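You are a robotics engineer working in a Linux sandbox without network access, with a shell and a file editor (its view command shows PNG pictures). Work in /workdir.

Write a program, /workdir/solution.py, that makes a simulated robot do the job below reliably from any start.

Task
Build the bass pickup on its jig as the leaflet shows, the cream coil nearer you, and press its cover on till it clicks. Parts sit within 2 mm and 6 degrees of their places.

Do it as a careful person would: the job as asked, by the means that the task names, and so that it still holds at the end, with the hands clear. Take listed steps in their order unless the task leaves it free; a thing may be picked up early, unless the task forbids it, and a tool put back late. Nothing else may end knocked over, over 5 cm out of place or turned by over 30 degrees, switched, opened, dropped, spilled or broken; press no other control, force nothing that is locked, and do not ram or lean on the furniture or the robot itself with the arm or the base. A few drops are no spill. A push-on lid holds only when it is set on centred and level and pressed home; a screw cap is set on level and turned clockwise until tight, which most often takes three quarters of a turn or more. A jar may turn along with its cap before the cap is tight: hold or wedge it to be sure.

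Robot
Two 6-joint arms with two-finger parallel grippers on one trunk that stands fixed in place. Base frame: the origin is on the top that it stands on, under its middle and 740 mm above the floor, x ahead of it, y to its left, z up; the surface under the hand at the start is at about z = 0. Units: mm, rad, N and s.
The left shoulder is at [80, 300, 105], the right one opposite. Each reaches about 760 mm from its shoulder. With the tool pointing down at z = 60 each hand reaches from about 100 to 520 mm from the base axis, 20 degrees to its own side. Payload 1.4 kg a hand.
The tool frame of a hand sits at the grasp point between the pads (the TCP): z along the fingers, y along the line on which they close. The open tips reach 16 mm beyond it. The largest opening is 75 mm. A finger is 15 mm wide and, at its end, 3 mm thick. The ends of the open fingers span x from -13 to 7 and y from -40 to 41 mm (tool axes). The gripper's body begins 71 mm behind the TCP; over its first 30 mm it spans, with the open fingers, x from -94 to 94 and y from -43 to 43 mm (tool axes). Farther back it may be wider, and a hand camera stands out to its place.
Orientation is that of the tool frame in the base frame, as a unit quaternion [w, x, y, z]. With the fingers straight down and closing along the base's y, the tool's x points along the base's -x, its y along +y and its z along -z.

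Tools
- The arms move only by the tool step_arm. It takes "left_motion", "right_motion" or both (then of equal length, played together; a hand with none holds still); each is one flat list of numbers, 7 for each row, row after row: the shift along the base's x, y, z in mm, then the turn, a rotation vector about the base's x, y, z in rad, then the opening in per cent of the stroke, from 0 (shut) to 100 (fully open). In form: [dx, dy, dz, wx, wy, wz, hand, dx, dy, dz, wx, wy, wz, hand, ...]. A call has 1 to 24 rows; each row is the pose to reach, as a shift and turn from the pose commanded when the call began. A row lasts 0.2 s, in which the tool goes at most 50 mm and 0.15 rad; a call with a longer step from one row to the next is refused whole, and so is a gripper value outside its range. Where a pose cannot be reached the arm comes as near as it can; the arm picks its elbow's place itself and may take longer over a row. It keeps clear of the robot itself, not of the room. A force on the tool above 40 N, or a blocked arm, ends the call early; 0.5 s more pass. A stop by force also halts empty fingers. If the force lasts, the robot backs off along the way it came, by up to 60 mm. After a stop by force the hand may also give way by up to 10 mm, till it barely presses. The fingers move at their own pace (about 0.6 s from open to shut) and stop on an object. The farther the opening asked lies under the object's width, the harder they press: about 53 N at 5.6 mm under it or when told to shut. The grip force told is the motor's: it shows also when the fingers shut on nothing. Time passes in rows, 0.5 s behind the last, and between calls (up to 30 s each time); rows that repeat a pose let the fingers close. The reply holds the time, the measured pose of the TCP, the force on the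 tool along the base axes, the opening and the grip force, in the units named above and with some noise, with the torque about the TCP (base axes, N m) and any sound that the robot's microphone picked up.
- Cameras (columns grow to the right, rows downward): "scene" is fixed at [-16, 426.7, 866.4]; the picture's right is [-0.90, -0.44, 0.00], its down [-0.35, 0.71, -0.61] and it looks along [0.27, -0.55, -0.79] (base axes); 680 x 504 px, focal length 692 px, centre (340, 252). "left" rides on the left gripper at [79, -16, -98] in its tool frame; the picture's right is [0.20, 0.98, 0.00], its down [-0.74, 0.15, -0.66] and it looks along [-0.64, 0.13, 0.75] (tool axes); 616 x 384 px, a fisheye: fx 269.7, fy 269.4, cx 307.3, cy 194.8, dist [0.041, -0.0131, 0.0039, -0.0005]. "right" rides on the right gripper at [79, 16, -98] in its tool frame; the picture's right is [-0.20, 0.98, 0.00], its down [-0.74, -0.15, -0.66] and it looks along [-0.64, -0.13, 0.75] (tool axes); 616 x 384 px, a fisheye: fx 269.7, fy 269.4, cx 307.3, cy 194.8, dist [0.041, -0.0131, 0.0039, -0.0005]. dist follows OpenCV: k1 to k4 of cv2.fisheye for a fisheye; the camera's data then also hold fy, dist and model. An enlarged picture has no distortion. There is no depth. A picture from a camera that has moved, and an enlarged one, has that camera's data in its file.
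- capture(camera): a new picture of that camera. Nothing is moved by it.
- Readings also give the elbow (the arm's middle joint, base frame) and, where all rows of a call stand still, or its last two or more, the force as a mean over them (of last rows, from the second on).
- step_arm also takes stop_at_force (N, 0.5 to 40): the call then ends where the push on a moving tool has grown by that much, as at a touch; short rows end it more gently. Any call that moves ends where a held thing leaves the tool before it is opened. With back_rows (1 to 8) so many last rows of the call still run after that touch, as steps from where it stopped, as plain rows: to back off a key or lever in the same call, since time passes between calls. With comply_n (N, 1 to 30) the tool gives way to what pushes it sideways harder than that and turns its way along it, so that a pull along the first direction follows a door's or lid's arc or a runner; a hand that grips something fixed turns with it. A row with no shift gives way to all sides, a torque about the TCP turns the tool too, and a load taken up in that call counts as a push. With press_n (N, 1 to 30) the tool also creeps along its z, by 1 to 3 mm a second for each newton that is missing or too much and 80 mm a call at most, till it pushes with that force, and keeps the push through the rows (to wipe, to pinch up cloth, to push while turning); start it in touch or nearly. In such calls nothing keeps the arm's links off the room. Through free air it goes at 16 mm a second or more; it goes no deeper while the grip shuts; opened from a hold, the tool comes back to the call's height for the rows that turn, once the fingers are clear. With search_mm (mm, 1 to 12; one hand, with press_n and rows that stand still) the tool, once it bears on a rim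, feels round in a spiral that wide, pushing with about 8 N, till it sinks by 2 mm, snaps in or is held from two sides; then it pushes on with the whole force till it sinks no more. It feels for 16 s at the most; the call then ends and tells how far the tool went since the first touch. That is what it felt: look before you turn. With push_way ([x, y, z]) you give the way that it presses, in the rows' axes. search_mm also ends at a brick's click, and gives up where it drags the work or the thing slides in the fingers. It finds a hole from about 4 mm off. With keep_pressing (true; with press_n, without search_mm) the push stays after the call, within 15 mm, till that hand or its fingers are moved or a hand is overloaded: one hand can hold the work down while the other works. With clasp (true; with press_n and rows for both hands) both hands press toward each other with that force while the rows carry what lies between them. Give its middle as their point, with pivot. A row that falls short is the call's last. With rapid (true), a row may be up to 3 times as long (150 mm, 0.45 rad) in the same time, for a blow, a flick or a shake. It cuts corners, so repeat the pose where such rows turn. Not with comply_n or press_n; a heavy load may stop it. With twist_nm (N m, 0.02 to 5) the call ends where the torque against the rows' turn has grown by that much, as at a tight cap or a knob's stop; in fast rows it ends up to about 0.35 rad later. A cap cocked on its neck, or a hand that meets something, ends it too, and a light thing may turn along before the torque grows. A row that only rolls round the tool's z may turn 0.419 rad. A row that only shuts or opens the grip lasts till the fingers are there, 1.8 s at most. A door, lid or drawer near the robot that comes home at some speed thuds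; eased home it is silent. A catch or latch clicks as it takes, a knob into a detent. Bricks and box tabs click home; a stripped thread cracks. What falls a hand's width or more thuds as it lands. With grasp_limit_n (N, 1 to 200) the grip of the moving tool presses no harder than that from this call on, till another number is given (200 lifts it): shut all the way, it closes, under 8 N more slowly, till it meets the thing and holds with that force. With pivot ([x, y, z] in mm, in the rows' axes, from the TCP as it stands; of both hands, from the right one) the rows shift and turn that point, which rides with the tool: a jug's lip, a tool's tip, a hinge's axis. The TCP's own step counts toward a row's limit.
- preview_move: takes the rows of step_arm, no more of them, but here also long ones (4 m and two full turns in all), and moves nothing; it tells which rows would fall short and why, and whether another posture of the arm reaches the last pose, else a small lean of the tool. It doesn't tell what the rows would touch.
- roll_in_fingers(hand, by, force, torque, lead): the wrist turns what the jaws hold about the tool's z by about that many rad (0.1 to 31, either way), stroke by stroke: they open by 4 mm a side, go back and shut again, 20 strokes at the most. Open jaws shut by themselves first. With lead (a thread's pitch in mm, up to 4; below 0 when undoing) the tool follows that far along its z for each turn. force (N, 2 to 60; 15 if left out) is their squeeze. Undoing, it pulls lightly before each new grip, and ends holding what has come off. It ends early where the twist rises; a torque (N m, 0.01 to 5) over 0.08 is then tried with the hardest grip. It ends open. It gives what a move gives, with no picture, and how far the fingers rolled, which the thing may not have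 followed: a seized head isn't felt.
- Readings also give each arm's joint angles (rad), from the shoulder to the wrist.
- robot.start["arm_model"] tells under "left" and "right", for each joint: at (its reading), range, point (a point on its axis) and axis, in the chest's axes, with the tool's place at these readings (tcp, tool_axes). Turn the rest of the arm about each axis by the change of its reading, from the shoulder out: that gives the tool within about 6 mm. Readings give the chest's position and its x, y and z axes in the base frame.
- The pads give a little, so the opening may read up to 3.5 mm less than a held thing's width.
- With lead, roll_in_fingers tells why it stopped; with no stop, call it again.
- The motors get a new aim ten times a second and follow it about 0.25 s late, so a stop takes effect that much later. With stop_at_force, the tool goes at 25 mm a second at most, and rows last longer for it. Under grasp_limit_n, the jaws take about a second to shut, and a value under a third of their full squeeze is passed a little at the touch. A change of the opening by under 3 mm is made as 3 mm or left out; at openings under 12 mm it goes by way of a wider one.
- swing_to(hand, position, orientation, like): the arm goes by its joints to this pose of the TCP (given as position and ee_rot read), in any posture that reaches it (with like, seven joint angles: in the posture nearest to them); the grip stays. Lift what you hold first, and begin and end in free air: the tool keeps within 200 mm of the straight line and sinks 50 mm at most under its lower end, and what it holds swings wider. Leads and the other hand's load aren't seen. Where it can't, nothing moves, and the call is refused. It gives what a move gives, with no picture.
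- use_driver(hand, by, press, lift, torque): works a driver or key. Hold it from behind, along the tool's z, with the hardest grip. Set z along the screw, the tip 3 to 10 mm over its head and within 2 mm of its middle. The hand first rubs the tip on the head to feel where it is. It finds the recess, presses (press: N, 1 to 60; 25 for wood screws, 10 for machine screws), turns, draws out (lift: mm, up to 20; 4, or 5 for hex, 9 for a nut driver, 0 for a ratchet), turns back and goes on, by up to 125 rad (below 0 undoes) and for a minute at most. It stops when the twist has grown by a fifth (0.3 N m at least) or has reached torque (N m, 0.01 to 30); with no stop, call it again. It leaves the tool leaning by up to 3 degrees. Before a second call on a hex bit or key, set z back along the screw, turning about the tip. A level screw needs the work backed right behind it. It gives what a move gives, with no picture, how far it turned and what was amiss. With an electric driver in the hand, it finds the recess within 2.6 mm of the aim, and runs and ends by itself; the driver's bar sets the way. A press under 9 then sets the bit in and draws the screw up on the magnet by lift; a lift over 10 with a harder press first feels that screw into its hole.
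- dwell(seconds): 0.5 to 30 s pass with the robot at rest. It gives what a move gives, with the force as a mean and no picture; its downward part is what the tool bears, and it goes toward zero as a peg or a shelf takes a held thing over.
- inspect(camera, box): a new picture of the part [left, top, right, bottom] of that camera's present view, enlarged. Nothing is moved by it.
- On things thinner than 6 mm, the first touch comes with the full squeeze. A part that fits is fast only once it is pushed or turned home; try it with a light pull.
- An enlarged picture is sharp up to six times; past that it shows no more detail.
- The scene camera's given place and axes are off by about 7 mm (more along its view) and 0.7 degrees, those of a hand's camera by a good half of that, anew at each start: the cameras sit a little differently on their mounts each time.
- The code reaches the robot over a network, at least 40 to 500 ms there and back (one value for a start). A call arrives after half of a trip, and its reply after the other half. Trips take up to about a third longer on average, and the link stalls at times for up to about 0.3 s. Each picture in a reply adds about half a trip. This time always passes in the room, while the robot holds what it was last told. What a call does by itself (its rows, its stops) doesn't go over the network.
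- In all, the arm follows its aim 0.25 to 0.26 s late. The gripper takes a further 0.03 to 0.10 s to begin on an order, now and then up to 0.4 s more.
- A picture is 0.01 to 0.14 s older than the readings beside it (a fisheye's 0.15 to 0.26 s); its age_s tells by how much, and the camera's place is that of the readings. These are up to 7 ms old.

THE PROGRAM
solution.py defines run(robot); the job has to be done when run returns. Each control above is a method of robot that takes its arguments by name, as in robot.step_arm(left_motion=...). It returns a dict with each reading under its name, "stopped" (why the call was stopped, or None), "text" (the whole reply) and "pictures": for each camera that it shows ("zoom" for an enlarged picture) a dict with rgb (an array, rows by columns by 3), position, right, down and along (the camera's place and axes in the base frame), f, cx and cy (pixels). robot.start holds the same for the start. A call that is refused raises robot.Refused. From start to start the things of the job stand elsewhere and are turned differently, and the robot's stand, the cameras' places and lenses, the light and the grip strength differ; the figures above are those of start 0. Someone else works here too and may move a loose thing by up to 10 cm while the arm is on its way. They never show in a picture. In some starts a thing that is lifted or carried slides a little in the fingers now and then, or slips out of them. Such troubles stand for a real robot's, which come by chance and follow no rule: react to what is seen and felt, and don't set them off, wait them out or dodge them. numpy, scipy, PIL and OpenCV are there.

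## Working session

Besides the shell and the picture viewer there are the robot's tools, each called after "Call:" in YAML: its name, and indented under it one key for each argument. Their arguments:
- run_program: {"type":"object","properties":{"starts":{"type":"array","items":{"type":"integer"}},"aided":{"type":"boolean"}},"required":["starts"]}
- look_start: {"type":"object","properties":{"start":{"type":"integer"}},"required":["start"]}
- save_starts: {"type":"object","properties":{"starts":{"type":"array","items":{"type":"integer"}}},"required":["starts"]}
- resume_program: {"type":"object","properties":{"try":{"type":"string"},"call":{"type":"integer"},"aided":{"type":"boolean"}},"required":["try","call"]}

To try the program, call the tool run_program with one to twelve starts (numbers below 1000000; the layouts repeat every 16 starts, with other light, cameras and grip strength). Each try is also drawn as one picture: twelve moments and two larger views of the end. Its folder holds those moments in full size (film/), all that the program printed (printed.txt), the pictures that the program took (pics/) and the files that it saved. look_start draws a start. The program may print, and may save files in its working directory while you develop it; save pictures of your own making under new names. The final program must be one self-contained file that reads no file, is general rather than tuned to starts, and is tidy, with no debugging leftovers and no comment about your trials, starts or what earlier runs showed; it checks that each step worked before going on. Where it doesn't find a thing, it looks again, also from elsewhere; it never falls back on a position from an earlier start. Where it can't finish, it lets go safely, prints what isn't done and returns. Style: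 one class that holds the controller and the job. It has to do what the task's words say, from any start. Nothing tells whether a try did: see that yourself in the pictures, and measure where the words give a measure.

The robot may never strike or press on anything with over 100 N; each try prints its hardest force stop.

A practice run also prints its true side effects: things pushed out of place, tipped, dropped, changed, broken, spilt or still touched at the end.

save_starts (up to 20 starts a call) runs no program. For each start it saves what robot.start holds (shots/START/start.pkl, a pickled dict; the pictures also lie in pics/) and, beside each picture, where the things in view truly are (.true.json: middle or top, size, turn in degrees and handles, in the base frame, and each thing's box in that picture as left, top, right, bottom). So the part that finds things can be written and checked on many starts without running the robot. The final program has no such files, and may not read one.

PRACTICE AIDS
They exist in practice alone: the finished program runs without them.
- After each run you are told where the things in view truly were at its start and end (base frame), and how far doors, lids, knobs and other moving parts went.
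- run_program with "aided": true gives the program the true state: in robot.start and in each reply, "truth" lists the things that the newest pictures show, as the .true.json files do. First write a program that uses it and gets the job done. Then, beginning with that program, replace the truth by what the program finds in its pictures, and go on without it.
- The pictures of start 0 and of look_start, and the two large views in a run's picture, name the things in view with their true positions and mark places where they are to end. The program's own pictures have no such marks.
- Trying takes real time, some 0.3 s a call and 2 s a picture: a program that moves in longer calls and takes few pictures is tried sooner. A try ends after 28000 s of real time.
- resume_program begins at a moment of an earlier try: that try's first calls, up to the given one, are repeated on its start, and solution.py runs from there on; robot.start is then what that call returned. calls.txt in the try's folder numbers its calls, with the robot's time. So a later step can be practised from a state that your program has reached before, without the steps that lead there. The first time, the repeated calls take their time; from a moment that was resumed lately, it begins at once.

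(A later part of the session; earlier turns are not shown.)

View /workdir/v/a.png

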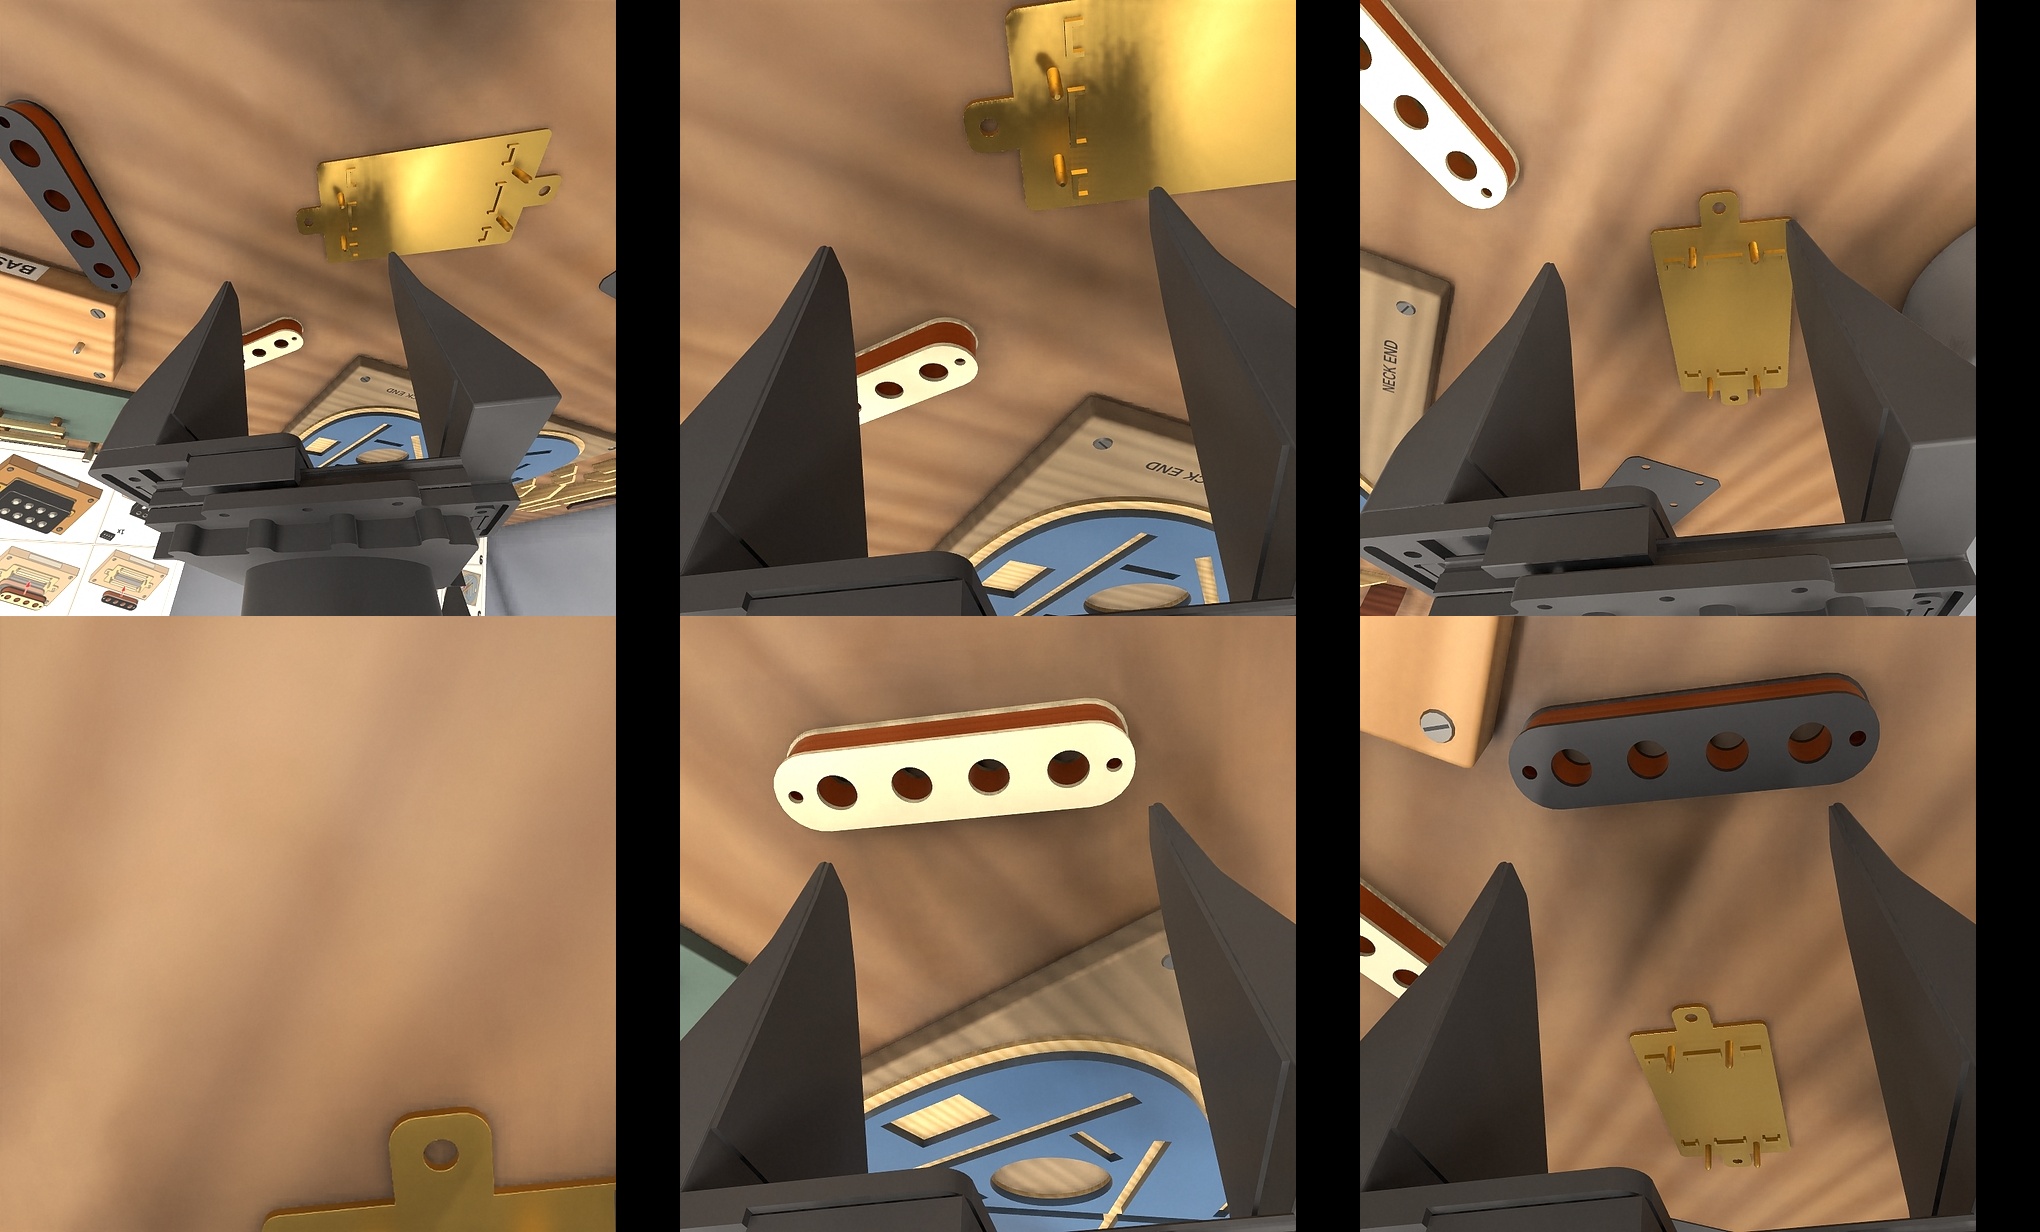

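View /workdir/v/b.png

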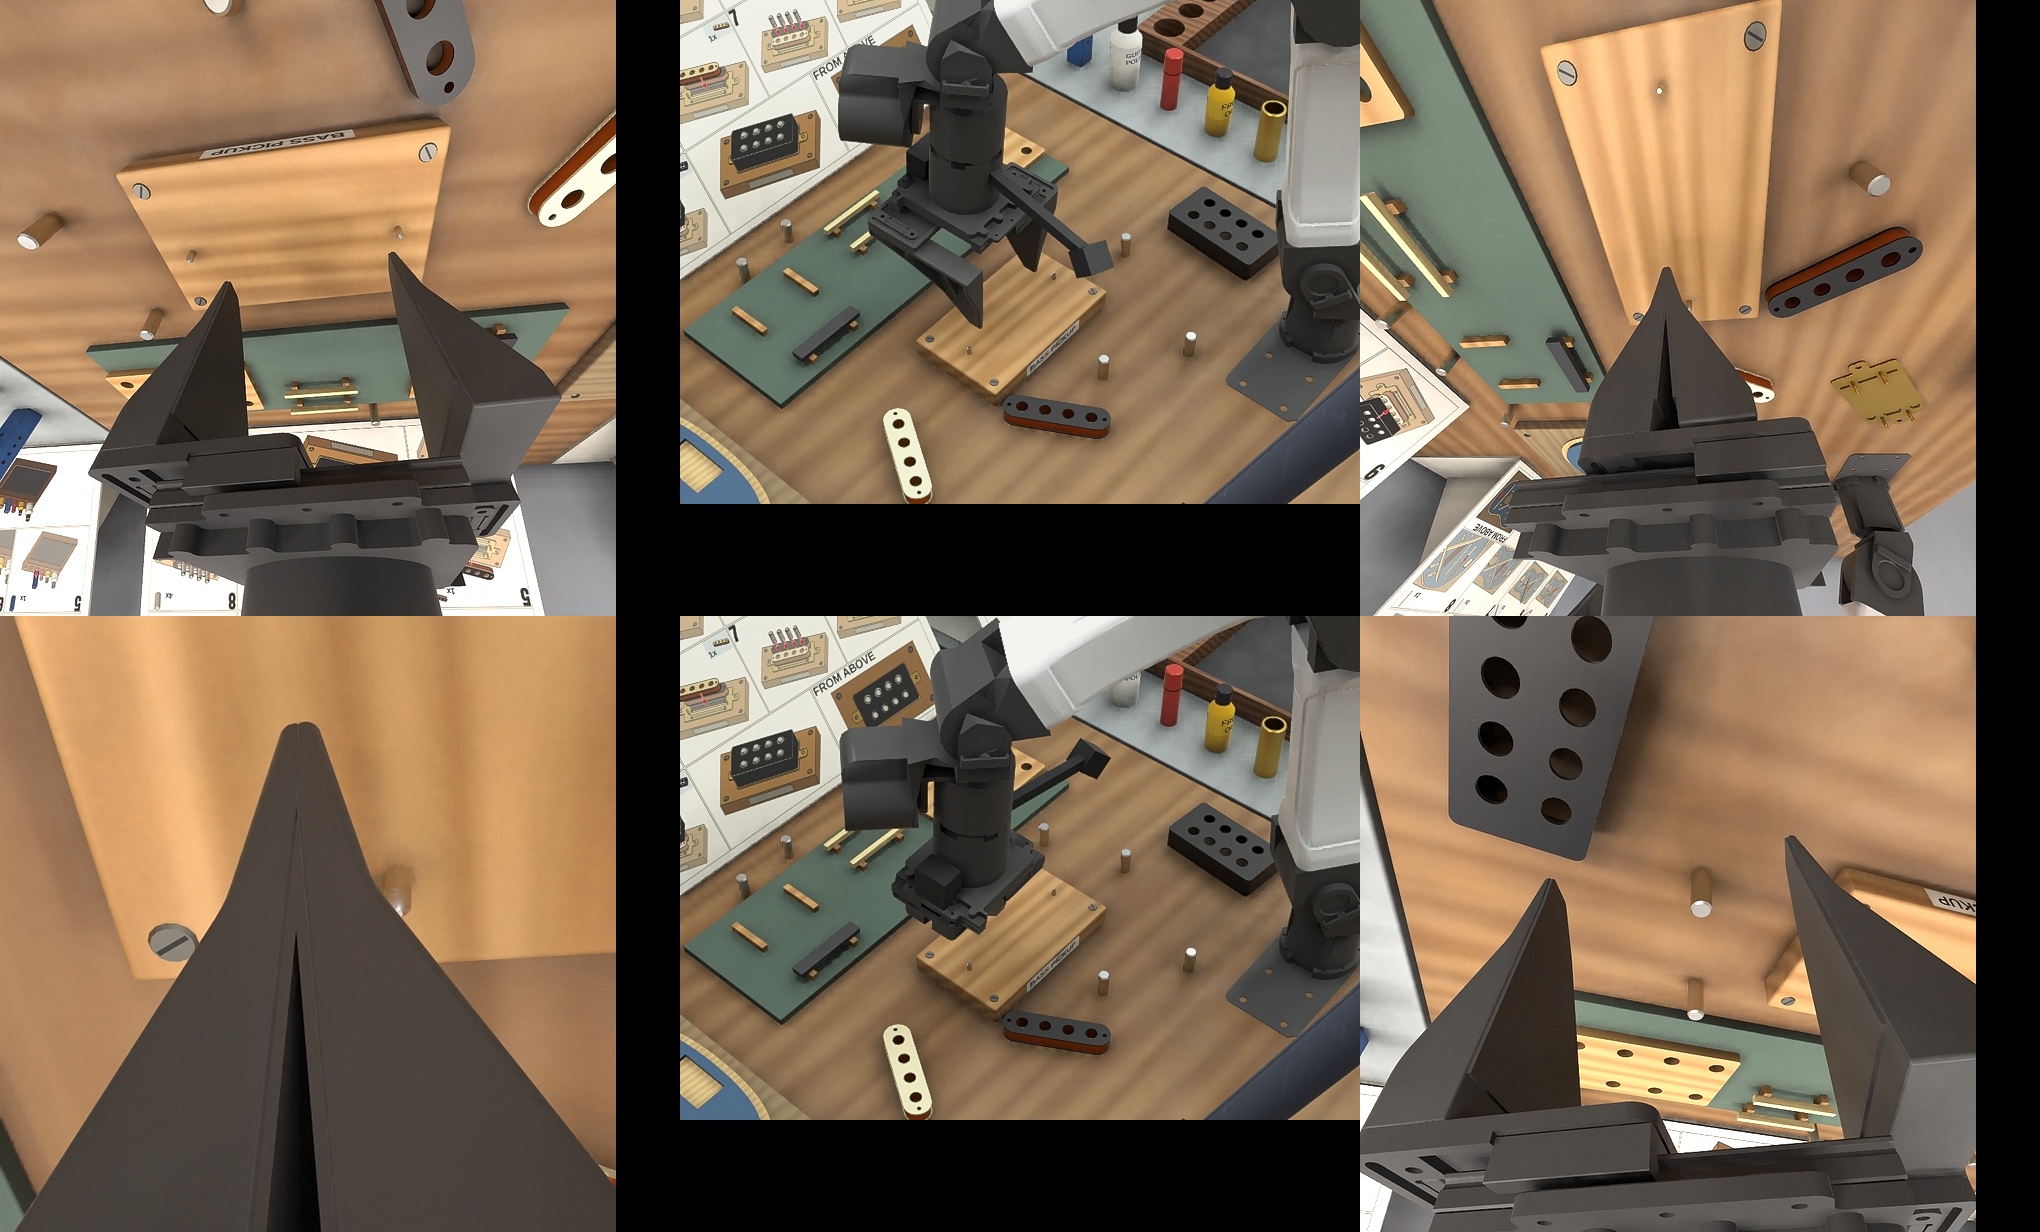

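```bash
mkdir -p /workdir/dev; cd /workdir; cat > dev/kin.py <<'EOF'
import numpy as np
from scipy.spatial.transform import Rotation as Rot
def q2R(q): return Rot.from_quat([q[1],q[2],q[3],q[0]]).as_matrix()
DOWN=np.diag([-1.,1,-1])
def Rz(a): return Rot.from_euler('z',a,degrees=True).as_matrix()
def Ry(a): return Rot.from_euler('y',a,degrees=True).as_matrix()
def Rx(a): return Rot.from_euler('x',a,degrees=True).as_matrix()
def T(R=np.eye(3),p=(0,0,0)):
    M=np.eye(4);M[:3,:3]=R;M[:3,3]=p;return M
def expm(w): return Rot.from_rotvec(w).as_matrix()
def logm(R): return Rot.from_matrix(R).as_rotvec()
J=[0,1,3,4,5,6]
class Arm:
    def __init__(s,start,h):
        m=start['arm_model'][h]
        s.at=np.array(m['at'])[J]; s.rng=np.array(m['range'])[J]
        s.pt=np.array(m['point'])[J]+[0,0,105]; s.ax=np.array(m['axis'])[J]; s.ax/=np.linalg.norm(s.ax,axis=1)[:,None]
        A=np.array(m['tool_axes']).T; U,_,V=np.linalg.svd(A)
        s.M=T(U@V,np.array(m['tcp'])+[0,0,105])
    def chain(s,q):
        G=np.eye(4);pts=[];axs=[];Gs=[]
        for i in range(6):
            pts.append(G[:3,:3]@s.pt[i]+G[:3,3]);axs.append(G[:3,:3]@s.ax[i])
            R=expm(s.ax[i]*(q[i]-s.at[i]));G=G@T(R,s.pt[i]-R@s.pt[i]);Gs.append(G)
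        return G@s.M,np.array(pts),np.array(axs),Gs
    def fk(s,q): return s.chain(q)[0]
    def ik(s,M,q):
        q=np.array(q,float)
        for it in range(40):
            F,p,a,_=s.chain(q)
            e=np.r_[M[:3,3]-F[:3,3],200*logm(M[:3,:3]@F[:3,:3].T)]
            if np.abs(e).max()<1e-3: break
            Jm=np.vstack([np.cross(a,F[:3,3]-p).T,200*a.T])
            d=np.linalg.solve(Jm.T@Jm+np.eye(6)*1.0,Jm.T@e)
            q+=d*min(1,0.4/np.abs(d).max())
        return q,np.abs(e).max()
class Drv:
    def __init__(s,robot,h='right'):
        s.r=robot;s.h=h;s.last=robot.start;s.log=[]
        s.cmd=s.pose();s.g=100
    def pose(s): return T(q2R(s.last[s.h+'_ee_rot']),s.last[s.h+'_position'])
    def go(s,M,g=None,v=35,hold=1,**kw):
        if g is not None: s.g=g
        d=M[:3,3]-s.cmd[:3,3]; w=logm(M[:3,:3]@s.cmd[:3,:3].T)
        n=int(max(np.linalg.norm(d)/v,np.linalg.norm(w)/0.14))+1
        if n+hold>24:
            s.go(T(expm(w/2)@s.cmd[:3,:3],s.cmd[:3,3]+d/2),v=v,hold=0); return s.go(M,v=v,hold=hold,**kw)
        rows=[]
        for i in list(range(1,n+1))+[n]*hold: rows+=list(d*i/n)+list(w*i/n)+[s.g]
        r=s.r.step_arm(**{s.h+'_motion':[float(x) for x in rows]},**kw)
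        s.cmd=M.copy();s.last=r;r['cmd']=M.copy();r.pop('truth',None);s.log.append(r)
        ex=[l for l in r['text'].split('\n') if not l.startswith(('t:','left_','right_','chest','right joints allow','left joints allow'))]
        if ex or r['stopped']: print('!!',r['stopped'],ex)
        return r
    def look(s,box):
        r=s.r.inspect(camera=s.h,box=[float(b) for b in box]);p=r['pictures']['zoom']
        s.log.append({'pic':p,'reading':s.last,'box':box,'truth':r.get('truth')});return p
EOF
cat > solution.py <<'EOF'
import sys,pickle,time; sys.path.insert(0,'/workdir/dev')
from kin import *
def run(robot):
    t0=time.time(); print('wall',t0)
    D=Drv(robot); A=Arm(robot.start,'right')
    mag=[t for t in robot.start['truth'] if t['name']=='bar magnet'][0]
    jig=np.array(mag['centre'][:2])+[-100,-110]
    rng=np.random.default_rng(1)
    def at(dx,dy,z,yaw,ty=0,tx=0): return T(Rz(yaw)@Ry(ty)@Rx(tx)@DOWN,[jig[0]+dx,jig[1]+dy,z])
    D.go(at(30,0,120,0))
    W=[100,0,516,384]
    poses=[(30,0,120,0),(30,0,70,0),(20,20,70,45),(0,30,70,90),(0,30,120,90),(-20,20,80,135),(10,20,90,70,-20),(30,0,90,20,-25),(30,0,90,0,15),(30,0,90,0,0,20),(30,0,90,0,0,-20),(20,-20,80,-45),(0,-30,80,-70),(100,0,130,0,15),(60,60,130,45,10),(-20,-20,130,45,0),(0,100,130,90,10)]
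    for p in poses:
        M=at(*p); q,e=A.ik(M,np.array(D.last['right_joint angles'])[J])
        if e>0.1 or (q<A.rng[:,0]).any() or (q>A.rng[:,1]).any(): print('skip',p,q);continue
        D.go(M,hold=2); D.look(W)
    # small moves
    base=(0,20,60,90)
    D.go(at(0,20,90,90));D.go(at(*base));D.look(W)
    for ax in range(3):
        for k,v in enumerate([1,2,3,5,8,7,6,5,3,0]):
            b=list(base);b[ax]+=v
            D.go(at(*b),hold=0)
            if k in(4,9): D.go(at(*b),hold=0);D.look(W)
    for v in (1,2,4,3,2,0):
        b=list(base);b[3]+=v;D.go(at(*b),hold=0)
        if v in (4,0): D.go(at(*b),hold=0);D.look(W)
    for g in (60,30,10,0):
        D.go(at(*base),g=g,hold=3);D.look(W)
    pickle.dump((robot.start,D.log),open('log.pkl','wb'))
    print('wall',time.time(),time.time()-t0)
EOF
```

```text
(no output)
```

Call:
run_program:
  starts: [1,17,4]
  aided: true

```text
start 1: the program ran to its end; ended at 100 s after 92 calls; force stops 0; side effects: none; picture: runs/007_start1/film.png
truly, at the start (base frame, mm): base plate middle [165.0, -193.0, 7.0], turned 61.0 degrees; bar magnet middle [374.0, -14.0, 18.0], turned -90.0 degrees; maple spacer middle [463.0, -132.0, 18.0], turned -90.0 degrees; maple spacer middle [429.0, -132.0, 18.0], turned -90.0 degrees; cream coil middle [294.0, -21.0, 7.0], turned -15.0 degrees; black coil middle [135.0, -39.0, 7.0], turned 60.0 degrees; pole piece middle [498.0, -358.0, 12.0], turned -159.0 degrees; pole piece middle [394.0, 81.0, 12.0], turned -177.0 degrees; pole piece middle [508.0, -114.0, 12.0], turned 28.0 degrees; pole piece middle [501.0, -215.0, 12.0], turned 53.0 degrees; pole piece middle [503.0, -183.0, 12.0], turned 107.0 degrees; pole piece middle [377.0, -354.0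, 12.0], turned 8.0 degrees; pole piece middle [189.0, -58.0, 12.0], turned 77.0 degrees; pole piece middle [319.0, -273.0, 12.0], turned 10.0 degrees; pickup cover middle [190.0, -335.0, 11.0], turned -44.0 degrees; guitar polish bottle middle [399.0, -468.0, 45.0], turned -90.0 degrees
truly, at the end (base frame, mm): base plate middle [165.0, -193.0, 7.0], turned 61.0 degrees; bar magnet middle [374.0, -14.0, 18.0], turned -90.0 degrees; maple spacer middle [463.0, -132.0, 18.0], turned -90.0 degrees; maple spacer middle [429.0, -132.0, 18.0], turned -90.0 degrees; cream coil middle [294.0, -21.0, 7.0], turned -15.0 degrees; black coil middle [135.0, -39.0, 7.0], turned 60.0 degrees; pole piece middle [498.0, -358.0, 12.0], turned -159.0 degrees; pole piece middle [394.0, 81.0, 12.0], turned -177.0 degrees; pole piece middle [508.0, -114.0, 12.0], turned 28.0 degrees; pole piece middle [501.0, -215.0, 12.0], turned 53.0 degrees; pole piece middle [503.0, -183.0, 12.0], turned 107.0 degrees; pole piece middle [377.0, -354.0, 12.0], turned 8.0 degrees; pole piece middle [189.0, -58.0, 12.0], turned 77.0 degrees; pole piece middle [319.0, -273.0, 12.0], turned 10.0 degrees; pickup cover middle [190.0, -335.0, 11.0], turned -44.0 degrees; pickup parts board middle [417.0, -132.0, 8.0], turned -90.0 degrees
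wall 1798225845.3949044
skip (100, 0, 130, 0, 15) [0.41503329 0.80217951 0.75827553 1.82163185 1.46615827 0.40231519]
skip (60, 60, 130, 45, 10) [ 0.72341865  0.76142446  0.79774931  1.756672    1.58147201 -0.06111287]
skip (0, 100, 130, 90, 10) [ 1.01967488  0.60507057  1.05822717  1.62745593  1.66177904 -0.54438516]
wall 1798225963.2085972 117.81369304656982

start 17: the program ran to its end; ended at 105 s after 92 calls; force stops 0; side effects: none; picture: runs/007_start17/film.png
truly, at the start (base frame, mm): base plate middle [165.0, -193.0, 7.0], turned 61.0 degrees; bar magnet middle [374.0, -14.0, 18.0], turned -90.0 degrees; maple spacer middle [463.0, -132.0, 18.0], turned -90.0 degrees; maple spacer middle [429.0, -132.0, 18.0], turned -90.0 degrees; cream coil middle [294.0, -21.0, 7.0], turned -15.0 degrees; black coil middle [135.0, -39.0, 7.0], turned 60.0 degrees; pole piece middle [498.0, -358.0, 12.0], turned -159.0 degrees; pole piece middle [394.0, 81.0, 12.0], turned -177.0 degrees; pole piece middle [508.0, -114.0, 12.0], turned 28.0 degrees; pole piece middle [501.0, -215.0, 12.0], turned 53.0 degrees; pole piece middle [503.0, -183.0, 12.0], turned 107.0 degrees; pole piece middle [377.0, -354.0, 12.0], turned 8.0 degrees; pole piece middle [189.0, -58.0, 12.0], turned 77.0 degrees; pole piece middle [319.0, -273.0, 12.0], turned 10.0 degrees; pickup cover middle [190.0, -335.0, 11.0], turned -44.0 degrees; guitar polish bottle middle [399.0, -468.0, 45.0], turned -90.0 degrees
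truly, at the end (base frame, mm): base plate middle [165.0, -193.0, 7.0], turned 61.0 degrees; bar magnet middle [374.0, -14.0, 18.0], turned -90.0 degrees; maple spacer middle [463.0, -132.0, 18.0], turned -90.0 degrees; maple spacer middle [429.0, -132.0, 18.0], turned -90.0 degrees; cream coil middle [294.0, -21.0, 7.0], turned -15.0 degrees; black coil middle [135.0, -39.0, 7.0], turned 60.0 degrees; pole piece middle [394.0, 81.0, 12.0], turned -177.0 degrees; pole piece middle [508.0, -114.0, 12.0], turned 28.0 degrees; pole piece middle [501.0, -215.0, 12.0], turned 53.0 degrees; pole piece middle [503.0, -183.0, 12.0], turned 107.0 degrees; pole piece middle [189.0, -58.0, 12.0], turned 77.0 degrees; pole piece middle [319.0, -273.0, 12.0], turned 10.0 degrees; pickup cover middle [190.0, -335.0, 11.0], turned -44.0 degrees; pickup parts board middle [417.0, -132.0, 8.0], turned -90.0 degrees; leaflet middle [641.0, 423.0, 133.0], turned -90.0 degrees; long tone bar middle [451.0, 555.0, 7.0], turned 0.0 degrees
wall 1798225844.9915862
skip (100, 0, 130, 0, 15) [0.41489903 0.80280524 0.75718922 1.8222293  1.46627957 0.40226902]
skip (60, 60, 130, 45, 10) [ 0.72340591  0.76203036  0.7967125   1.75722243  1.5815409  -0.0610459 ]
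skip (0, 100, 130, 90, 10) [ 1.01978572  0.60541963  1.05765623  1.62781455  1.66180645 -0.54419897]
wall 1798225973.5434859 128.55190062522888

start 4: the program ran to its end; ended at 95 s after 90 calls; force stops 0; side effects: none; picture: runs/007_start4/film.png
truly, at the start (base frame, mm): base plate middle [439.0, 87.0, 19.0], turned -74.0 degrees; bar magnet middle [374.0, 36.0, 18.0], turned -90.0 degrees; maple spacer middle [463.0, -82.0, 18.0], turned -90.0 degrees; maple spacer middle [429.0, -82.0, 18.0], turned -90.0 degrees; cream coil middle [310.0, 70.0, 7.0], turned -64.0 degrees; black coil middle [148.0, -152.0, 7.0], turned 155.0 degrees; pole piece middle [419.0, -321.0, 12.0], turned 144.0 degrees; pole piece middle [492.0, -205.0, 12.0], turned 48.0 degrees; pole piece middle [227.0, -165.0, 12.0], turned 113.0 degrees; pole piece middle [519.0, -84.0, 12.0], turned -98.0 degrees; pole piece middle [238.0, 115.0, 12.0], turned -165.0 degrees; pole piece middle [246.0, -194.0, 12.0], turned 92.0 degrees; pole piece middle [262.0, -239.0, 12.0], turned -148.0 degrees; pole piece middle [280.0, -285.0, 12.0], turned -92.0 degrees; pickup cover middle [208.0, -270.0, 11.0], turned -83.0 degrees; guitar polish bottle middle [399.0, -418.0, 45.0], turned -90.0 degrees
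truly, at the end (base frame, mm): base plate middle [439.0, 87.0, 19.0], turned -74.0 degrees; bar magnet middle [374.0, 36.0, 18.0], turned -90.0 degrees; maple spacer middle [463.0, -82.0, 18.0], turned -90.0 degrees; maple spacer middle [429.0, -82.0, 18.0], turned -90.0 degrees; cream coil middle [310.0, 70.0, 7.0], turned -64.0 degrees; black coil middle [148.0, -152.0, 7.0], turned 155.0 degrees; pole piece middle [419.0, -321.0, 12.0], turned 144.0 degrees; pole piece middle [492.0, -205.0, 12.0], turned 48.0 degrees; pole piece middle [227.0, -165.0, 12.0], turned 113.0 degrees; pole piece middle [519.0, -84.0, 12.0], turned -98.0 degrees; pole piece middle [238.0, 115.0, 12.0], turned -165.0 degrees; pole piece middle [246.0, -194.0, 12.0], turned 92.0 degrees; pickup cover middle [208.0, -270.0, 11.0], turned -83.0 degrees; pickup parts board middle [417.0, -82.0, 8.0], turned -90.0 degrees; leaflet middle [641.0, 473.0, 133.0], turned -90.0 degrees; long tone bar middle [451.0, 605.0, 7.0], turned 0.0 degrees
wall 1798225844.717043
skip (30, 0, 90, 0, 0, -20) [0.77621127 0.60280372 1.22613286 1.56228264 1.81740083 0.80726839]
skip (100, 0, 130, 0, 15) [0.51462417 1.00748068 0.3790554  1.98404038 1.44309463 0.49992893]
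skip (60, 60, 130, 45, 10) [ 0.80338583  1.19764032 -0.02667795  2.14494253  1.56774018  0.01769957]
skip (0, 100, 130, 90, 10) [ 1.07760355  0.91215583  0.52291264  1.86059589  1.65318359 -0.48685609]
wall 1798225956.9224215 112.20537900924683
```

```bash
cd /workdir; ls runs; cat runs/00[789]*/printed.txt | cut -c1-300
```

```text
002_start1
003_start4
005_start8
006_start8
007_start1
007_start17
007_start4
wall 1798225845.3949044
skip (100, 0, 130, 0, 15) [0.41503329 0.80217951 0.75827553 1.82163185 1.46615827 0.40231519]
skip (60, 60, 130, 45, 10) [ 0.72341865  0.76142446  0.79774931  1.756672    1.58147201 -0.06111287]
skip (0, 100, 130, 90, 10) [ 1.01967488  0.60507057  1.05822717  1.62745593  1.66177904 -0.54438516]
wall 1798225963.2085972 117.81369304656982
wall 1798225844.9915862
skip (100, 0, 130, 0, 15) [0.41489903 0.80280524 0.75718922 1.8222293  1.46627957 0.40226902]
skip (60, 60, 130, 45, 10) [ 0.72340591  0.76203036  0.7967125   1.75722243  1.5815409  -0.0610459 ]
skip (0, 100, 130, 90, 10) [ 1.01978572  0.60541963  1.05765623  1.62781455  1.66180645 -0.54419897]
wall 1798225973.5434859 128.55190062522888
wall 1798225844.717043
skip (30, 0, 90, 0, 0, -20) [0.77621127 0.60280372 1.22613286 1.56228264 1.81740083 0.80726839]
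skip (100, 0, 130, 0, 15) [0.51462417 1.00748068 0.3790554  1.98404038 1.44309463 0.49992893]
skip (60, 60, 130, 45, 10) [ 0.80338583  1.19764032 -0.02667795  2.14494253  1.56774018  0.01769957]
skip (0, 100, 130, 90, 10) [ 1.07760355  0.91215583  0.52291264  1.86059589  1.65318359 -0.48685609]
wall 1798225956.9224215 112.20537900924683
```

```bash
cd /workdir; cat > dev/fr.py <<'EOF'
import sys,pickle; sys.path.insert(0,'/workdir/dev')
from kin import *
np.set_printoptions(precision=1,suppress=True,linewidth=200)
st,log=pickle.load(open(sys.argv[1],'rb'))
A=Arm(st,'right')
for r in log:
    if 'cmd' not in r: continue
    q=np.array(r['right_joint angles'])[J]
    M=T(q2R(r['right_ee_rot']),r['right_position'])
    qr,_=A.ik(M,q); qc,e=A.ik(r['cmd'],q)
    F=A.fk(q)
    print(r['cmd'][:3,3],'err',M[:3,3]-r['cmd'][:3,3],'dq mrad',1000*(qr-qc),'fk',F[:3,3]-M[:3,3],'F',np.array(r['right_wrist_force']),r['right_opening'])
EOF
python3 dev/fr.py runs/007_start1/log.pkl | cut -c1-170
```

```text
[ 304. -124.  120.] err [-2.3 -1.1  0.5] dq mrad [ 0.8 -3.6  3.6  6.2 -1.4 -5.3] fk [ 0.4 -0.1 -0.2] F [-0.8  0.3  0.1] 75.0
[ 304. -124.  120.] err [-2.2 -1.1  0.5] dq mrad [ 0.6 -3.3  3.2  6.2 -1.4 -5.4] fk [ 0.3 -0.1 -0.2] F [0.2 1.1 0.2] 75.0
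[ 304. -124.   70.] err [-0.8  0.1  0. ] dq mrad [ 0.3  0.4  0.2  1.8 -3.8 -5.7] fk [-0.3 -0.1 -0.2] F [-0.1 -0.6  0.7] 75.0
[ 294. -104.   70.] err [ 0.  -0.1 -0.9] dq mrad [-1.6 -3.6  7.7 -8.5 -0.6  6.8] fk [-0.3 -0.4  0.3] F [-0.9 -1.8 -1.1] 75.0
[274. -94.  70.] err [-0.2  0.9 -0.5] dq mrad [ 0.3  8.5 -8.1  5.4 -2.5  7.3] fk [-0.3 -0.1  0.2] F [1.7 2.2 0.2] 75.0
[274. -94. 120.] err [ 0.4 -1.1 -1.7] dq mrad [-3.8  0.4  6.6 -4.9 -0.2  1.9] fk [0.1 0.4 0.2] F [ 0.  -0.1  0.7] 75.0
[ 254. -104.   80.] err [-1.1 -1.7 -0.7] dq mrad [-1.2 -1.9  4.8  1.5 -1.   6.4] fk [-0.1  0.3  0. ] F [2.1 1.4 0.5] 75.0
[ 284. -104.   90.] err [-0.1 -0.6 -0.2] dq mrad [ 4.2  2.9 -3.   5.6  8.8 -4.8] fk [-0.2  0.   0.1] F [ 0.7  0.2 -0.4] 75.0
[ 304. -124.   90.] err [-0.4 -0.1  0. ] dq mrad [-0.3  3.9 -4.9  6.7 -3.7 -8.4] fk [ 0.1 -0.3  0.3] F [ 0.4  0.  -0.4] 75.0
[ 304. -124.   90.] err [ 0.4 -0.2 -0.4] dq mrad [ 2.  -1.2  1.3 -3.6  4.6 -5.3] fk [ 0.1 -0.  -0.2] F [-1.2 -0.3 -0.6] 75.0
[ 304. -124.   90.] err [ 0.4 -0.7 -0.8] dq mrad [ 2.   5.1 -5.   5.3 10.3  4.5] fk [ 0.4 -0.1  0.4] F [ 1.6  1.  -0.1] 75.0
[ 304. -124.   90.] err [-0.2  0.6 -0.4] dq mrad [ 0.7 -2.3  3.6 -5.5 -3.5 -6.4] fk [0.1 0.3 0.2] F [1.1 0.5 1.3] 75.0
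[ 294. -144.   80.] err [ 0.1 -0.1 -0.5] dq mrad [ 2.3  8.6 -7.7  6.3  3.9 -8. ] fk [-0.2  0.1  0.4] F [1.4 0.8 0.6] 75.0
[ 274. -154.   80.] err [ 0.3  0.6 -0.2] dq mrad [ 2.3  4.5 -3.6  0.8  1.  -2.4] fk [ 0.3 -0.2  0.6] F [2.  0.1 1.5] 75.0
[ 254. -144.  130.] err [ 0.8  0.8 -1.2] dq mrad [-0.2  2.6  1.6 -6.1  0.6  5.6] fk [-0.2 -0.3 -0.2] F [ 0.1 -0.7 -1.4] 75.0
[ 274. -104.   90.] err [-0.7 -0.7  0.1] dq mrad [-1.7 -3.   2.9 -0.1 -2.   6.8] fk [ 0.2 -0.2 -0.2] F [-0.4 -0.9  0.5] 75.0
[ 274. -104.   60.] err [ 0.3 -1.3  0.2] dq mrad [-4.3 -2.1  1.8  0.3 -0.   4.2] fk [-0.2 -0.3  0.1] F [1.8 1.4 0.3] 75.0
[ 275. -104.   60.] err [-0.6 -0.9 -0.4] dq mrad [-1.4 -0.8  2.9 -0.1 -0.1  7.1] fk [ 0.  -0.4  0. ] F [-1.5 -1.6 -1. ] 75.0
[ 276. -104.   60.] err [-0.4 -1.2 -0.1] dq mrad [-2.5 -1.4  2.4  1.  -0.1  6. ] fk [-0.2 -0.1  0.1] F [-1.4 -0.9 -0.9] 75.0
[ 277. -104.   60.] err [-0.4 -0.2 -0.2] dq mrad [-0.2 -0.6  1.5 -1.  -0.   6.9] fk [0.1 0.3 0.4] F [-2.5 -0.7  0.6] 75.0
[ 279. -104.   60.] err [-0.5  0.2  0. ] dq mrad [ 0.3 -2.4  2.4 -2.2 -1.9  3.1] fk [ 0.4 -0.2  0.2] F [-2.  -1.7  0.2] 75.0
[ 282. -104.   60.] err [ 0.1  0.1 -0.4] dq mrad [-1.3 -0.8  2.1 -3.4 -1.9  1.6] fk [0.1 0.1 0.3] F [-1.2 -0.7 -0.2] 75.0
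[ 282. -104.   60.] err [ 0.2  0.1 -0.4] dq mrad [-1.5 -0.5  1.8 -3.3 -1.9  1.3] fk [-0.   0.  -0.3] F [-0.7 -0.9  0.1] 75.0
[ 281. -104.   60.] err [ 0.3  0.6 -0.9] dq mrad [ 0.6  3.2 -0.3 -2.9  0.   0.6] fk [0.3 0.2 0.8] F [ 0.6  0.1 -0.2] 75.0
[ 280. -104.   60.] err [ 1.2  0.6 -0.9] dq mrad [-1.5  5.4 -3.1 -2.3  0.  -1.5] fk [ 0.  -0.2  0.4] F [1.8 0.9 0.7] 75.0
[ 279. -104.   60.] err [ 0.  -0.1 -1.1] dq mrad [ 0.   2.3  1.9 -2.2 -0.1 -2.8] fk [ 0.1 -0.1 -0.1] F [ 2.4  1.1 -0.4] 75.0
[ 277. -104.   60.] err [ 0.4 -0.7 -1.4] dq mrad [-1.9  5.2 -0.   0.8 -0.3 -7.6] fk [ 0.   0.1 -0.3] F [0.7 1.9 0.5] 75.0
[ 274. -104.   60.] err [ 0.2 -1.2 -1.9] dq mrad [-2.5  3.9  3.8 -1.7 -0.3 -8.2] fk [ 0.  -0.1  0. ] F [1.6 1.6 1.1] 75.0
[ 274. -104.   60.] err [ 0.2 -1.3 -1.9] dq mrad [-3.8  3.4  4.  -1.6 -2.3 -9.4] fk [ 0. -0.  0.] F [2.2 0.6 0.5] 75.0
[ 274. -103.   60.] err [-0.1 -2.  -1.7] dq mrad [ -4.5   0.6   6.8  -1.5  -2.3 -10.2] fk [ 0.  -0.1 -0.2] F [ 0.9 -0.4 -0.9] 75.0
[ 274. -102.   60.] err [ 0.7 -1.6 -0.9] dq mrad [ -5.3  -0.9   4.8  -2.   -2.1 -12.4] fk [0.  0.2 0. ] F [-0.9 -1.4 -0.2] 75.0
[ 274. -101.   60.] err [ 0.4 -0.8 -0.6] dq mrad [-3.  -3.3  6.  -4.8 -1.9 -8.6] fk [ 0.1 -0.3 -0.2] F [-0.8 -1.7 -0.3] 75.0
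[274. -99.  60.] err [ 0.7 -0.3 -0.2] dq mrad [-1.6 -1.4  2.3 -2.9  0.1 -7.2] fk [ 0.3 -0.3  0. ] F [-1.7 -1.9  0.4] 75.0
[274. -96.  60.] err [ 0.5 -0.1 -0.3] dq mrad [-1.7 -3.2  4.5 -5.4 -1.7 -7.3] fk [ 0.2 -0.3  0.4] F [-1.2 -1.8 -0.5] 75.0
[274. -96.  60.] err [ 0.6  0.  -0.2] dq mrad [-1.7 -2.8  3.6 -4.9 -1.7 -7.3] fk [ 0.1 -0.4  0.3] F [-1.3 -2.3 -0.4] 75.0
[274. -97.  60.] err [ 0.6  1.1 -0.2] dq mrad [ 0.5  0.3 -0.3 -4.1 -1.7 -5.1] fk [ 0.1 -0.5  0.3] F [-0.7 -0.8 -0.7] 75.0
[274. -98.  60.] err [ 1.2  1.5 -0.1] dq mrad [-0.3  3.  -4.1 -3.  -1.7 -3.2] fk [0.2 0.  0.1] F [-0.6  0.1  0.7] 75.0
[274. -99.  60.] err [ 0.9  1.3 -0.6] dq mrad [ 0.9  4.2 -3.1 -3.1  0.1 -1.9] fk [ 0.4  0.1 -0. ] F [1.2 1.3 0.3] 75.0
[ 274. -101.   60.] err [ 0.9  1.4 -0.3] dq mrad [-0.3  4.5 -4.9 -1.7 -1.9  1.1] fk [-0.2  0.1  0.1] F [-0.3  0.9 -0.1] 75.0
[ 274. -104.   60.] err [ 0.3  0.7 -0.6] dq mrad [-0.6  5.2 -3.9  0.6 -2.1  2.2] fk [-0. -0. -0.] F [1.4 1.7 0.1] 75.0
[ 274. -104.   60.] err [ 0.2  0.6 -0.6] dq mrad [-0.9  5.  -3.7  0.6 -2.1  4.8] fk [ 0.1  0.1 -0. ] F [0.5 1.9 0.1] 75.0
[ 274. -104.   61.] err [-0.4  0.9 -0.7] dq mrad [ 1.4  4.1 -2.2 -0.  -2.1  4.2] fk [ 0.  -0.  -0.1] F [ 0.9  0.4 -1.2] 75.0
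[ 274. -104.   62.] err [-0.2  1.  -1.5] dq mrad [ 1.1  5.6 -0.8 -2.9 -2.1  4. ] fk [-0.2 -0.1 -0.3] F [ 0.1  0.9 -1.3] 75.0
[ 274. -104.   63.] err [ 0.1  1.3 -1.7] dq mrad [ 2.2  5.7 -0.  -5.6  0.   5. ] fk [-0.1 -0.1 -0.1] F [ 0.1  0.7 -0.7] 75.0
[ 274. -104.   65.] err [-0.4  1.  -1.6] dq mrad [ 2.7  3.5  2.2 -5.7  0.   5.5] fk [0.2 0.  0.2] F [0.9 0.4 0.2] 75.0
[ 274. -104.   68.] err [-0.4  1.3 -1.8] dq mrad [ 2.2  6.1 -0.1 -4.1 -2.1  5.1] fk [ 0.1 -0.3  0.2] F [-0.2 -0.4 -2. ] 75.0
[ 274. -104.   68.] err [-0.3  1.4 -1.8] dq mrad [ 2.2  6.6 -0.8 -3.9 -2.1  5. ] fk [ 0.1 -0.4  0.2] F [-0.2 -0.5 -1.2] 75.0
[ 274. -104.   67.] err [ 0.3  0.9 -1.1] dq mrad [ 0.9  4.5 -1.  -3.5 -0.   3.7] fk [ 0.2 -0.   0.4] F [1.1 1.1 0.5] 75.0
[ 274. -104.   66.] err [ 0.   0.6 -0.6] dq mrad [ 0.9  4.3 -2.6  0.3 -0.1  3.7] fk [ 0.4  0.1 -0.1] F [ 1.9  1.1 -0.5] 75.0
[ 274. -104.   65.] err [-0.7  0.1 -0.6] dq mrad [ 1.4  4.9 -2.8  3.9 -0.4  4.2] fk [0.  0.4 0.3] F [0.7 1.  0.4] 75.0
[ 274. -104.   63.] err [-1.1 -0.2  0. ] dq mrad [ 1.7  2.5 -2.3  5.8 -0.4  4.5] fk [-0.2  0.   0.1] F [1.9 2.  0.5] 75.0
[ 274. -104.   60.] err [-0.1  0.5  0.8] dq mrad [ 1.   0.7 -4.1  3.4 -0.   3.8] fk [-0.1 -0.4  0. ] F [0.2 0.4 0.4] 75.0
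[ 274. -104.   60.] err [-0.1  0.4  0.8] dq mrad [-0.3  2.1 -5.8  5.6 -2.1  2.5] fk [-0.1 -0.3  0. ] F [-0.8  0.3  0.3] 75.0
[ 274. -104.   60.] err [-0.9  0.   0.3] dq mrad [ 1.1  2.1 -3.3  5.2 -0.2 10. ] fk [ 0.3 -0.   0.4] F [0.9 1.1 1.4] 75.0
[ 274. -104.   60.] err [-1.8 -0.8 -1.2] dq mrad [ 1.8 -2.9  8.7 -3.8 -0.1  8.5] fk [0.5 0.5 0.5] F [1.2 1.6 0.5] 75.0
[ 274. -104.   60.] err [-0.2  0.  -0.8] dq mrad [-1.   4.2 -1.6  1.4 -2.1  2.4] fk [-0.1 -0.  -0.2] F [ 0.2 -1.3 -1.2] 75.0
[ 274. -104.   60.] err [-0.3 -0.2 -0.9] dq mrad [-1.1  3.5 -0.4  0.8 -2.1  2.2] fk [-0.4 -0.2 -0. ] F [1.  0.9 0.9] 75.0
[ 274. -104.   60.] err [ 0.  -0.5 -0.3] dq mrad [-0.5 -1.7  3.4 -1.6  0.  -6.1] fk [-0.5 -0.3 -0.1] F [-0.9 -1.3 -0.3] 75.0
[ 274. -104.   60.] err [-0.3 -0.2 -0.3] dq mrad [  0.3  -4.1   5.8  -3.7  -1.9 -10. ] fk [-0.3 -0.2 -0.2] F [-1.3 -2.  -0.1] 75.0
[ 274. -104.   60.] err [-0.1  0.5 -0.1] dq mrad [ 2.2 -1.5  2.  -2.5  0.1 -6.3] fk [0.2 0.2 0.2] F [-0.3 -0.5  0. ] 75.0
[ 274. -104.   60.] err [-0.2  0.5 -0.2] dq mrad [ 2.4 -1.7  2.6 -3.   0.1 -6.1] fk [0.3 0.2 0.3] F [0.5 0.6 0.4] 75.0
[ 274. -104.   60.] err [-0.1  0.5 -0.2] dq mrad [ 0.9 -3.1  3.9 -4.9 -1.8 -4.7] fk [0.1 0.2 0.3] F [-0.5  0.1 -0.1] 45.0
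[ 274. -104.   60.] err [-0.1  0.5 -0.2] dq mrad [ 0.6 -2.8  3.5 -4.8 -1.8 -2.2] fk [-0.   0.2  0.3] F [-0.4 -1.8 -0.1] 23.0
[ 274. -104.   60.] err [-0.2  0.6 -0.1] dq mrad [ 1.4 -3.2  3.5 -4.5 -1.8 -4.3] fk [0.1 0.1 0.2] F [-0.1  0.5 -0.1] 8.0
[ 274. -104.   60.] err [-0.2  0.6 -0.1] dq mrad [ 1.4 -3.2  3.5 -4.5 -1.8 -4.3] fk [0.1 0.1 0.2] F [-0.3  0.5 -0.1] 0.0
```

```bash
cd /workdir; for s in 17 4; do python3 dev/fr.py runs/007_start$s/log.pkl | cut -c1-100 | awk 'NR%3==0' ; echo; done; python3 -c "
import pickle,cv2,numpy as np
st,log=pickle.load(open('runs/007_start17/log.pkl','rb'))
ims=[l['pic']['rgb'] for l in log if 'pic' in l]
print(len(ims),[l['pic']['f'] for l in log if 'pic' in l][0])
a=[cv2.resize(i,(308,308),interpolation=cv2.INTER_AREA) for i in ims[:15]]
cv2.imwrite('v/a.png',np.vstack([np.hstack(a[5*k:5*k+5]) for k in range(3)])[:,:,::-1])
"
```

```text
[ 304. -124.   70.] err [-0.7  0.5  2. ] dq mrad [ 1.3 -8.4  1.9 -0.1 -3.  -2.7] fk [ 0.   0.2 -0.3]
[274. -94. 120.] err [ 0.4  0.5 -1.5] dq mrad [-0.   0.8  4.7 -7.5  0.2  1.4] fk [0.2 0.1 0.4] F [-0
[ 304. -124.   90.] err [-1.4  0.1 -0.3] dq mrad [ 4.2  0.9 -0.8  5.2  0.7 -4.8] fk [0.7 0.1 0.3] F 
[ 304. -124.   90.] err [0.3 0.2 0.8] dq mrad [-1.6 -5.   1.7 -3.9 -3.7 -5. ] fk [ 0.2  0.  -0.1] F 
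[ 254. -144.  130.] err [ 0.6  0.9 -0.9] dq mrad [-1.2  3.5 -0.3 -3.7 -1.9  6.5] fk [-0.2 -0.   0. ]
[ 275. -104.   60.] err [-1.  -0.8  0. ] dq mrad [-0.7 -4.5  5.3 -0.9 -2.   2.2] fk [-0.2 -0.1 -0.4]
[ 279. -104.   60.] err [-1.1  0.4  0.2] dq mrad [ 2.1 -5.3  5.  -3.8 -1.8  5. ] fk [-0.3  0.1  0.3]
[ 281. -104.   60.] err [-0.1  0.8  0.3] dq mrad [ 0.8 -5.5  4.4 -7.  -1.7  3.6] fk [-0.1 -0.3 -0. ]
[ 277. -104.   60.] err [0.6 0.2 0.1] dq mrad [-1.4 -0.6 -0.1 -1.3 -1.9 -7. ] fk [ 0.3  0.2 -0.2] F 
[ 274. -103.   60.] err [-0.3 -0.7 -0.6] dq mrad [-1.2 -2.9  5.7 -3.  -2.  -6.9] fk [ 0.1 -0.2  0.1]
[274. -99.  60.] err [-0.2 -1.   0.5] dq mrad [ -2.8 -10.1   9.3  -5.4  -3.6  -8.5] fk [ 0.3 -0.1 -0
[274. -97.  60.] err [0.9 0.6 0.2] dq mrad [-1.  -4.4  3.5 -7.2 -1.5 -6.7] fk [ 0.1 -0.3 -0.2] F [-1
[ 274. -101.   60.] err [-0.2  1.1 -0.2] dq mrad [ 1.7  0.7 -0.6 -2.3 -1.9  1.7] fk [ 0.2 -0.1 -0.2]
[ 274. -104.   61.] err [-0.2 -0.1 -1.1] dq mrad [-1.1  0.4  3.7 -4.3 -2.   1.8] fk [ 0.  -0.2  0.1]
[ 274. -104.   65.] err [ 0.2  0.9 -0.6] dq mrad [ 0.2 -0.   1.7 -5.8 -1.8  3. ] fk [-0.  -0.  -0.1]
[ 274. -104.   67.] err [0.  0.5 0.1] dq mrad [-0.2 -2.2  1.5 -3.4 -1.8  2.7] fk [0.1 0.3 0.1] F [ 0
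[ 274. -104.   63.] err [-0.5  0.   1.2] dq mrad [-0.  -5.8  1.5  0.2 -1.8  2.8] fk [-0.2 -0.1  0.1]
[ 274. -104.   60.] err [-0.5 -0.7  0.5] dq mrad [-2.2 -2.8  1.1  1.6 -2.   6.7] fk [-0.2 -0.   0. ]
[ 274. -104.   60.] err [ 0.  -0.5  0.2] dq mrad [-3.1  1.3 -2.5  3.1 -2.1  7.3] fk [ 0.2 -0.1  0.2]
[ 274. -104.   60.] err [ 0.4 -0.1  0.3] dq mrad [ -1.   -1.   -0.3   1.2  -2.  -12.3] fk [0.5 0.1 0
[ 274. -104.   60.] err [ 0.5 -0.1  0.4] dq mrad [-1.8 -0.2 -1.7  1.7 -2.  -7.5] fk [ 0.3 -0.1  0. ]

[304. -74.  70.] err [-0.6  1.5  2.4] dq mrad [  1.5   0.8 -10.    9.9  -5.6   3.5] fk [-0.4 -0.4 -0
[274. -44. 120.] err [ 0.7 -0.1 -1.3] dq mrad [-2.   3.2  0.9 -2.2 -0.3 -0.6] fk [ 0.  -0.2 -0.4] F 
[304. -74.  90.] err [-0.5  0.7 -0.7] dq mrad [ 2.8  3.3 -1.2  0.2 -1.  -6. ] fk [-0.3  0.1  0.1] F 
[294. -94.  80.] err [-0.3  0.5  0. ] dq mrad [-0.1 -1.1  2.  -3.  -3.9 -4.1] fk [0.2 0.1 0.5] F [-1
[274. -54.  90.] err [-0.5 -0.8  0.5] dq mrad [-0.8 -3.3  2.4  0.8 -0.   4.9] fk [-0.  -0.3  0.1] F 
[276. -54.  60.] err [-0.8 -0.4 -0.4] dq mrad [ 0.6 -2.1  4.6 -2.4 -0.   6.2] fk [ 0.3 -0.3 -0. ] F 
[282. -54.  60.] err [-0.7  0.3  0.6] dq mrad [ 0.8 -4.6  3.2 -2.9 -1.4  6.5] fk [ 0.4 -0.1 -0.1] F 
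[280. -54.  60.] err [-0.1  0.2  0. ] dq mrad [ 0.4  0.5 -0.7  0.2  0.   1.8] fk [-0.1 -0.2  0. ] F 
[274. -54.  60.] err [0.5 0.3 0.1] dq mrad [-0.5  3.5 -5.   3.5 -0.3 -3.3] fk [-0.2 -0.  -0.1] F [1.
[274. -52.  60.] err [ 0.3 -0.3  0.6] dq mrad [-0.9 -1.  -1.1  2.1  0.  -3.7] fk [-0.1 -0.3  0. ] F 
[274. -46.  60.] err [1.1 0.  0.7] dq mrad [-2.8 -2.4 -0.2 -1.6 -1.3 -5.6] fk [-0.2 -0.2  0.1] F [-1
[274. -48.  60.] err [0.7 0.7 0. ] dq mrad [-0.9  1.2 -2.2 -1.3 -1.7 -3.7] fk [ 0.1 -0.2  0.1] F [1.
[274. -54.  60.] err [-0.7  0.   0.2] dq mrad [ 0.6  4.3 -6.   7.6 -0.9  6.2] fk [ 0.1 -0.5  0. ] F 
[274. -54.  62.] err [-0.4 -0.4 -1.6] dq mrad [-0.7  5.2  0.1  0.6 -0.9  4.9] fk [-0.2 -0.1 -0.2] F 
[274. -54.  68.] err [-0.4  0.2 -1.9] dq mrad [ 0.8  3.1  3.6 -4.8 -0.3  3.6] fk [ 0.1 -0.5 -0.3] F 
[274. -54.  66.] err [-0.3  0.   0. ] dq mrad [ 0.3  1.4 -1.7  2.3 -0.3  3.1] fk [-0.  -0.3 -0.2] F 
[274. -54.  60.] err [-0.3  0.2  0.7] dq mrad [ 0.7 -0.3 -2.4  2.7  0.   3.5] fk [ 0.1 -0.2  0.2] F 
[274. -54.  60.] err [0.1 0.3 0.6] dq mrad [-0.8  3.5 -6.9  5.5 -0.3  8.7] fk [ 0.2 -0.3  0.4] F [0.
[274. -54.  60.] err [ 0.  -0.3 -0.7] dq mrad [-0.3  2.9 -0.6  1.7 -0.5 -4.5] fk [-0.3 -0.5 -0.1] F 
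[274. -54.  60.] err [ 0.1 -0.6  0.5] dq mrad [-0.7 -0.8 -0.6  3.4 -0.3 -7.7] fk [-0.2  0.1 -0.2] F 
[274. -54.  60.] err [-0.3  0.2  0.4] dq mrad [ 1.4  0.9 -2.6  3.7 -0.3 -4.2] fk [ 0.4 -0.3 -0.2] F 

27 257.0
```

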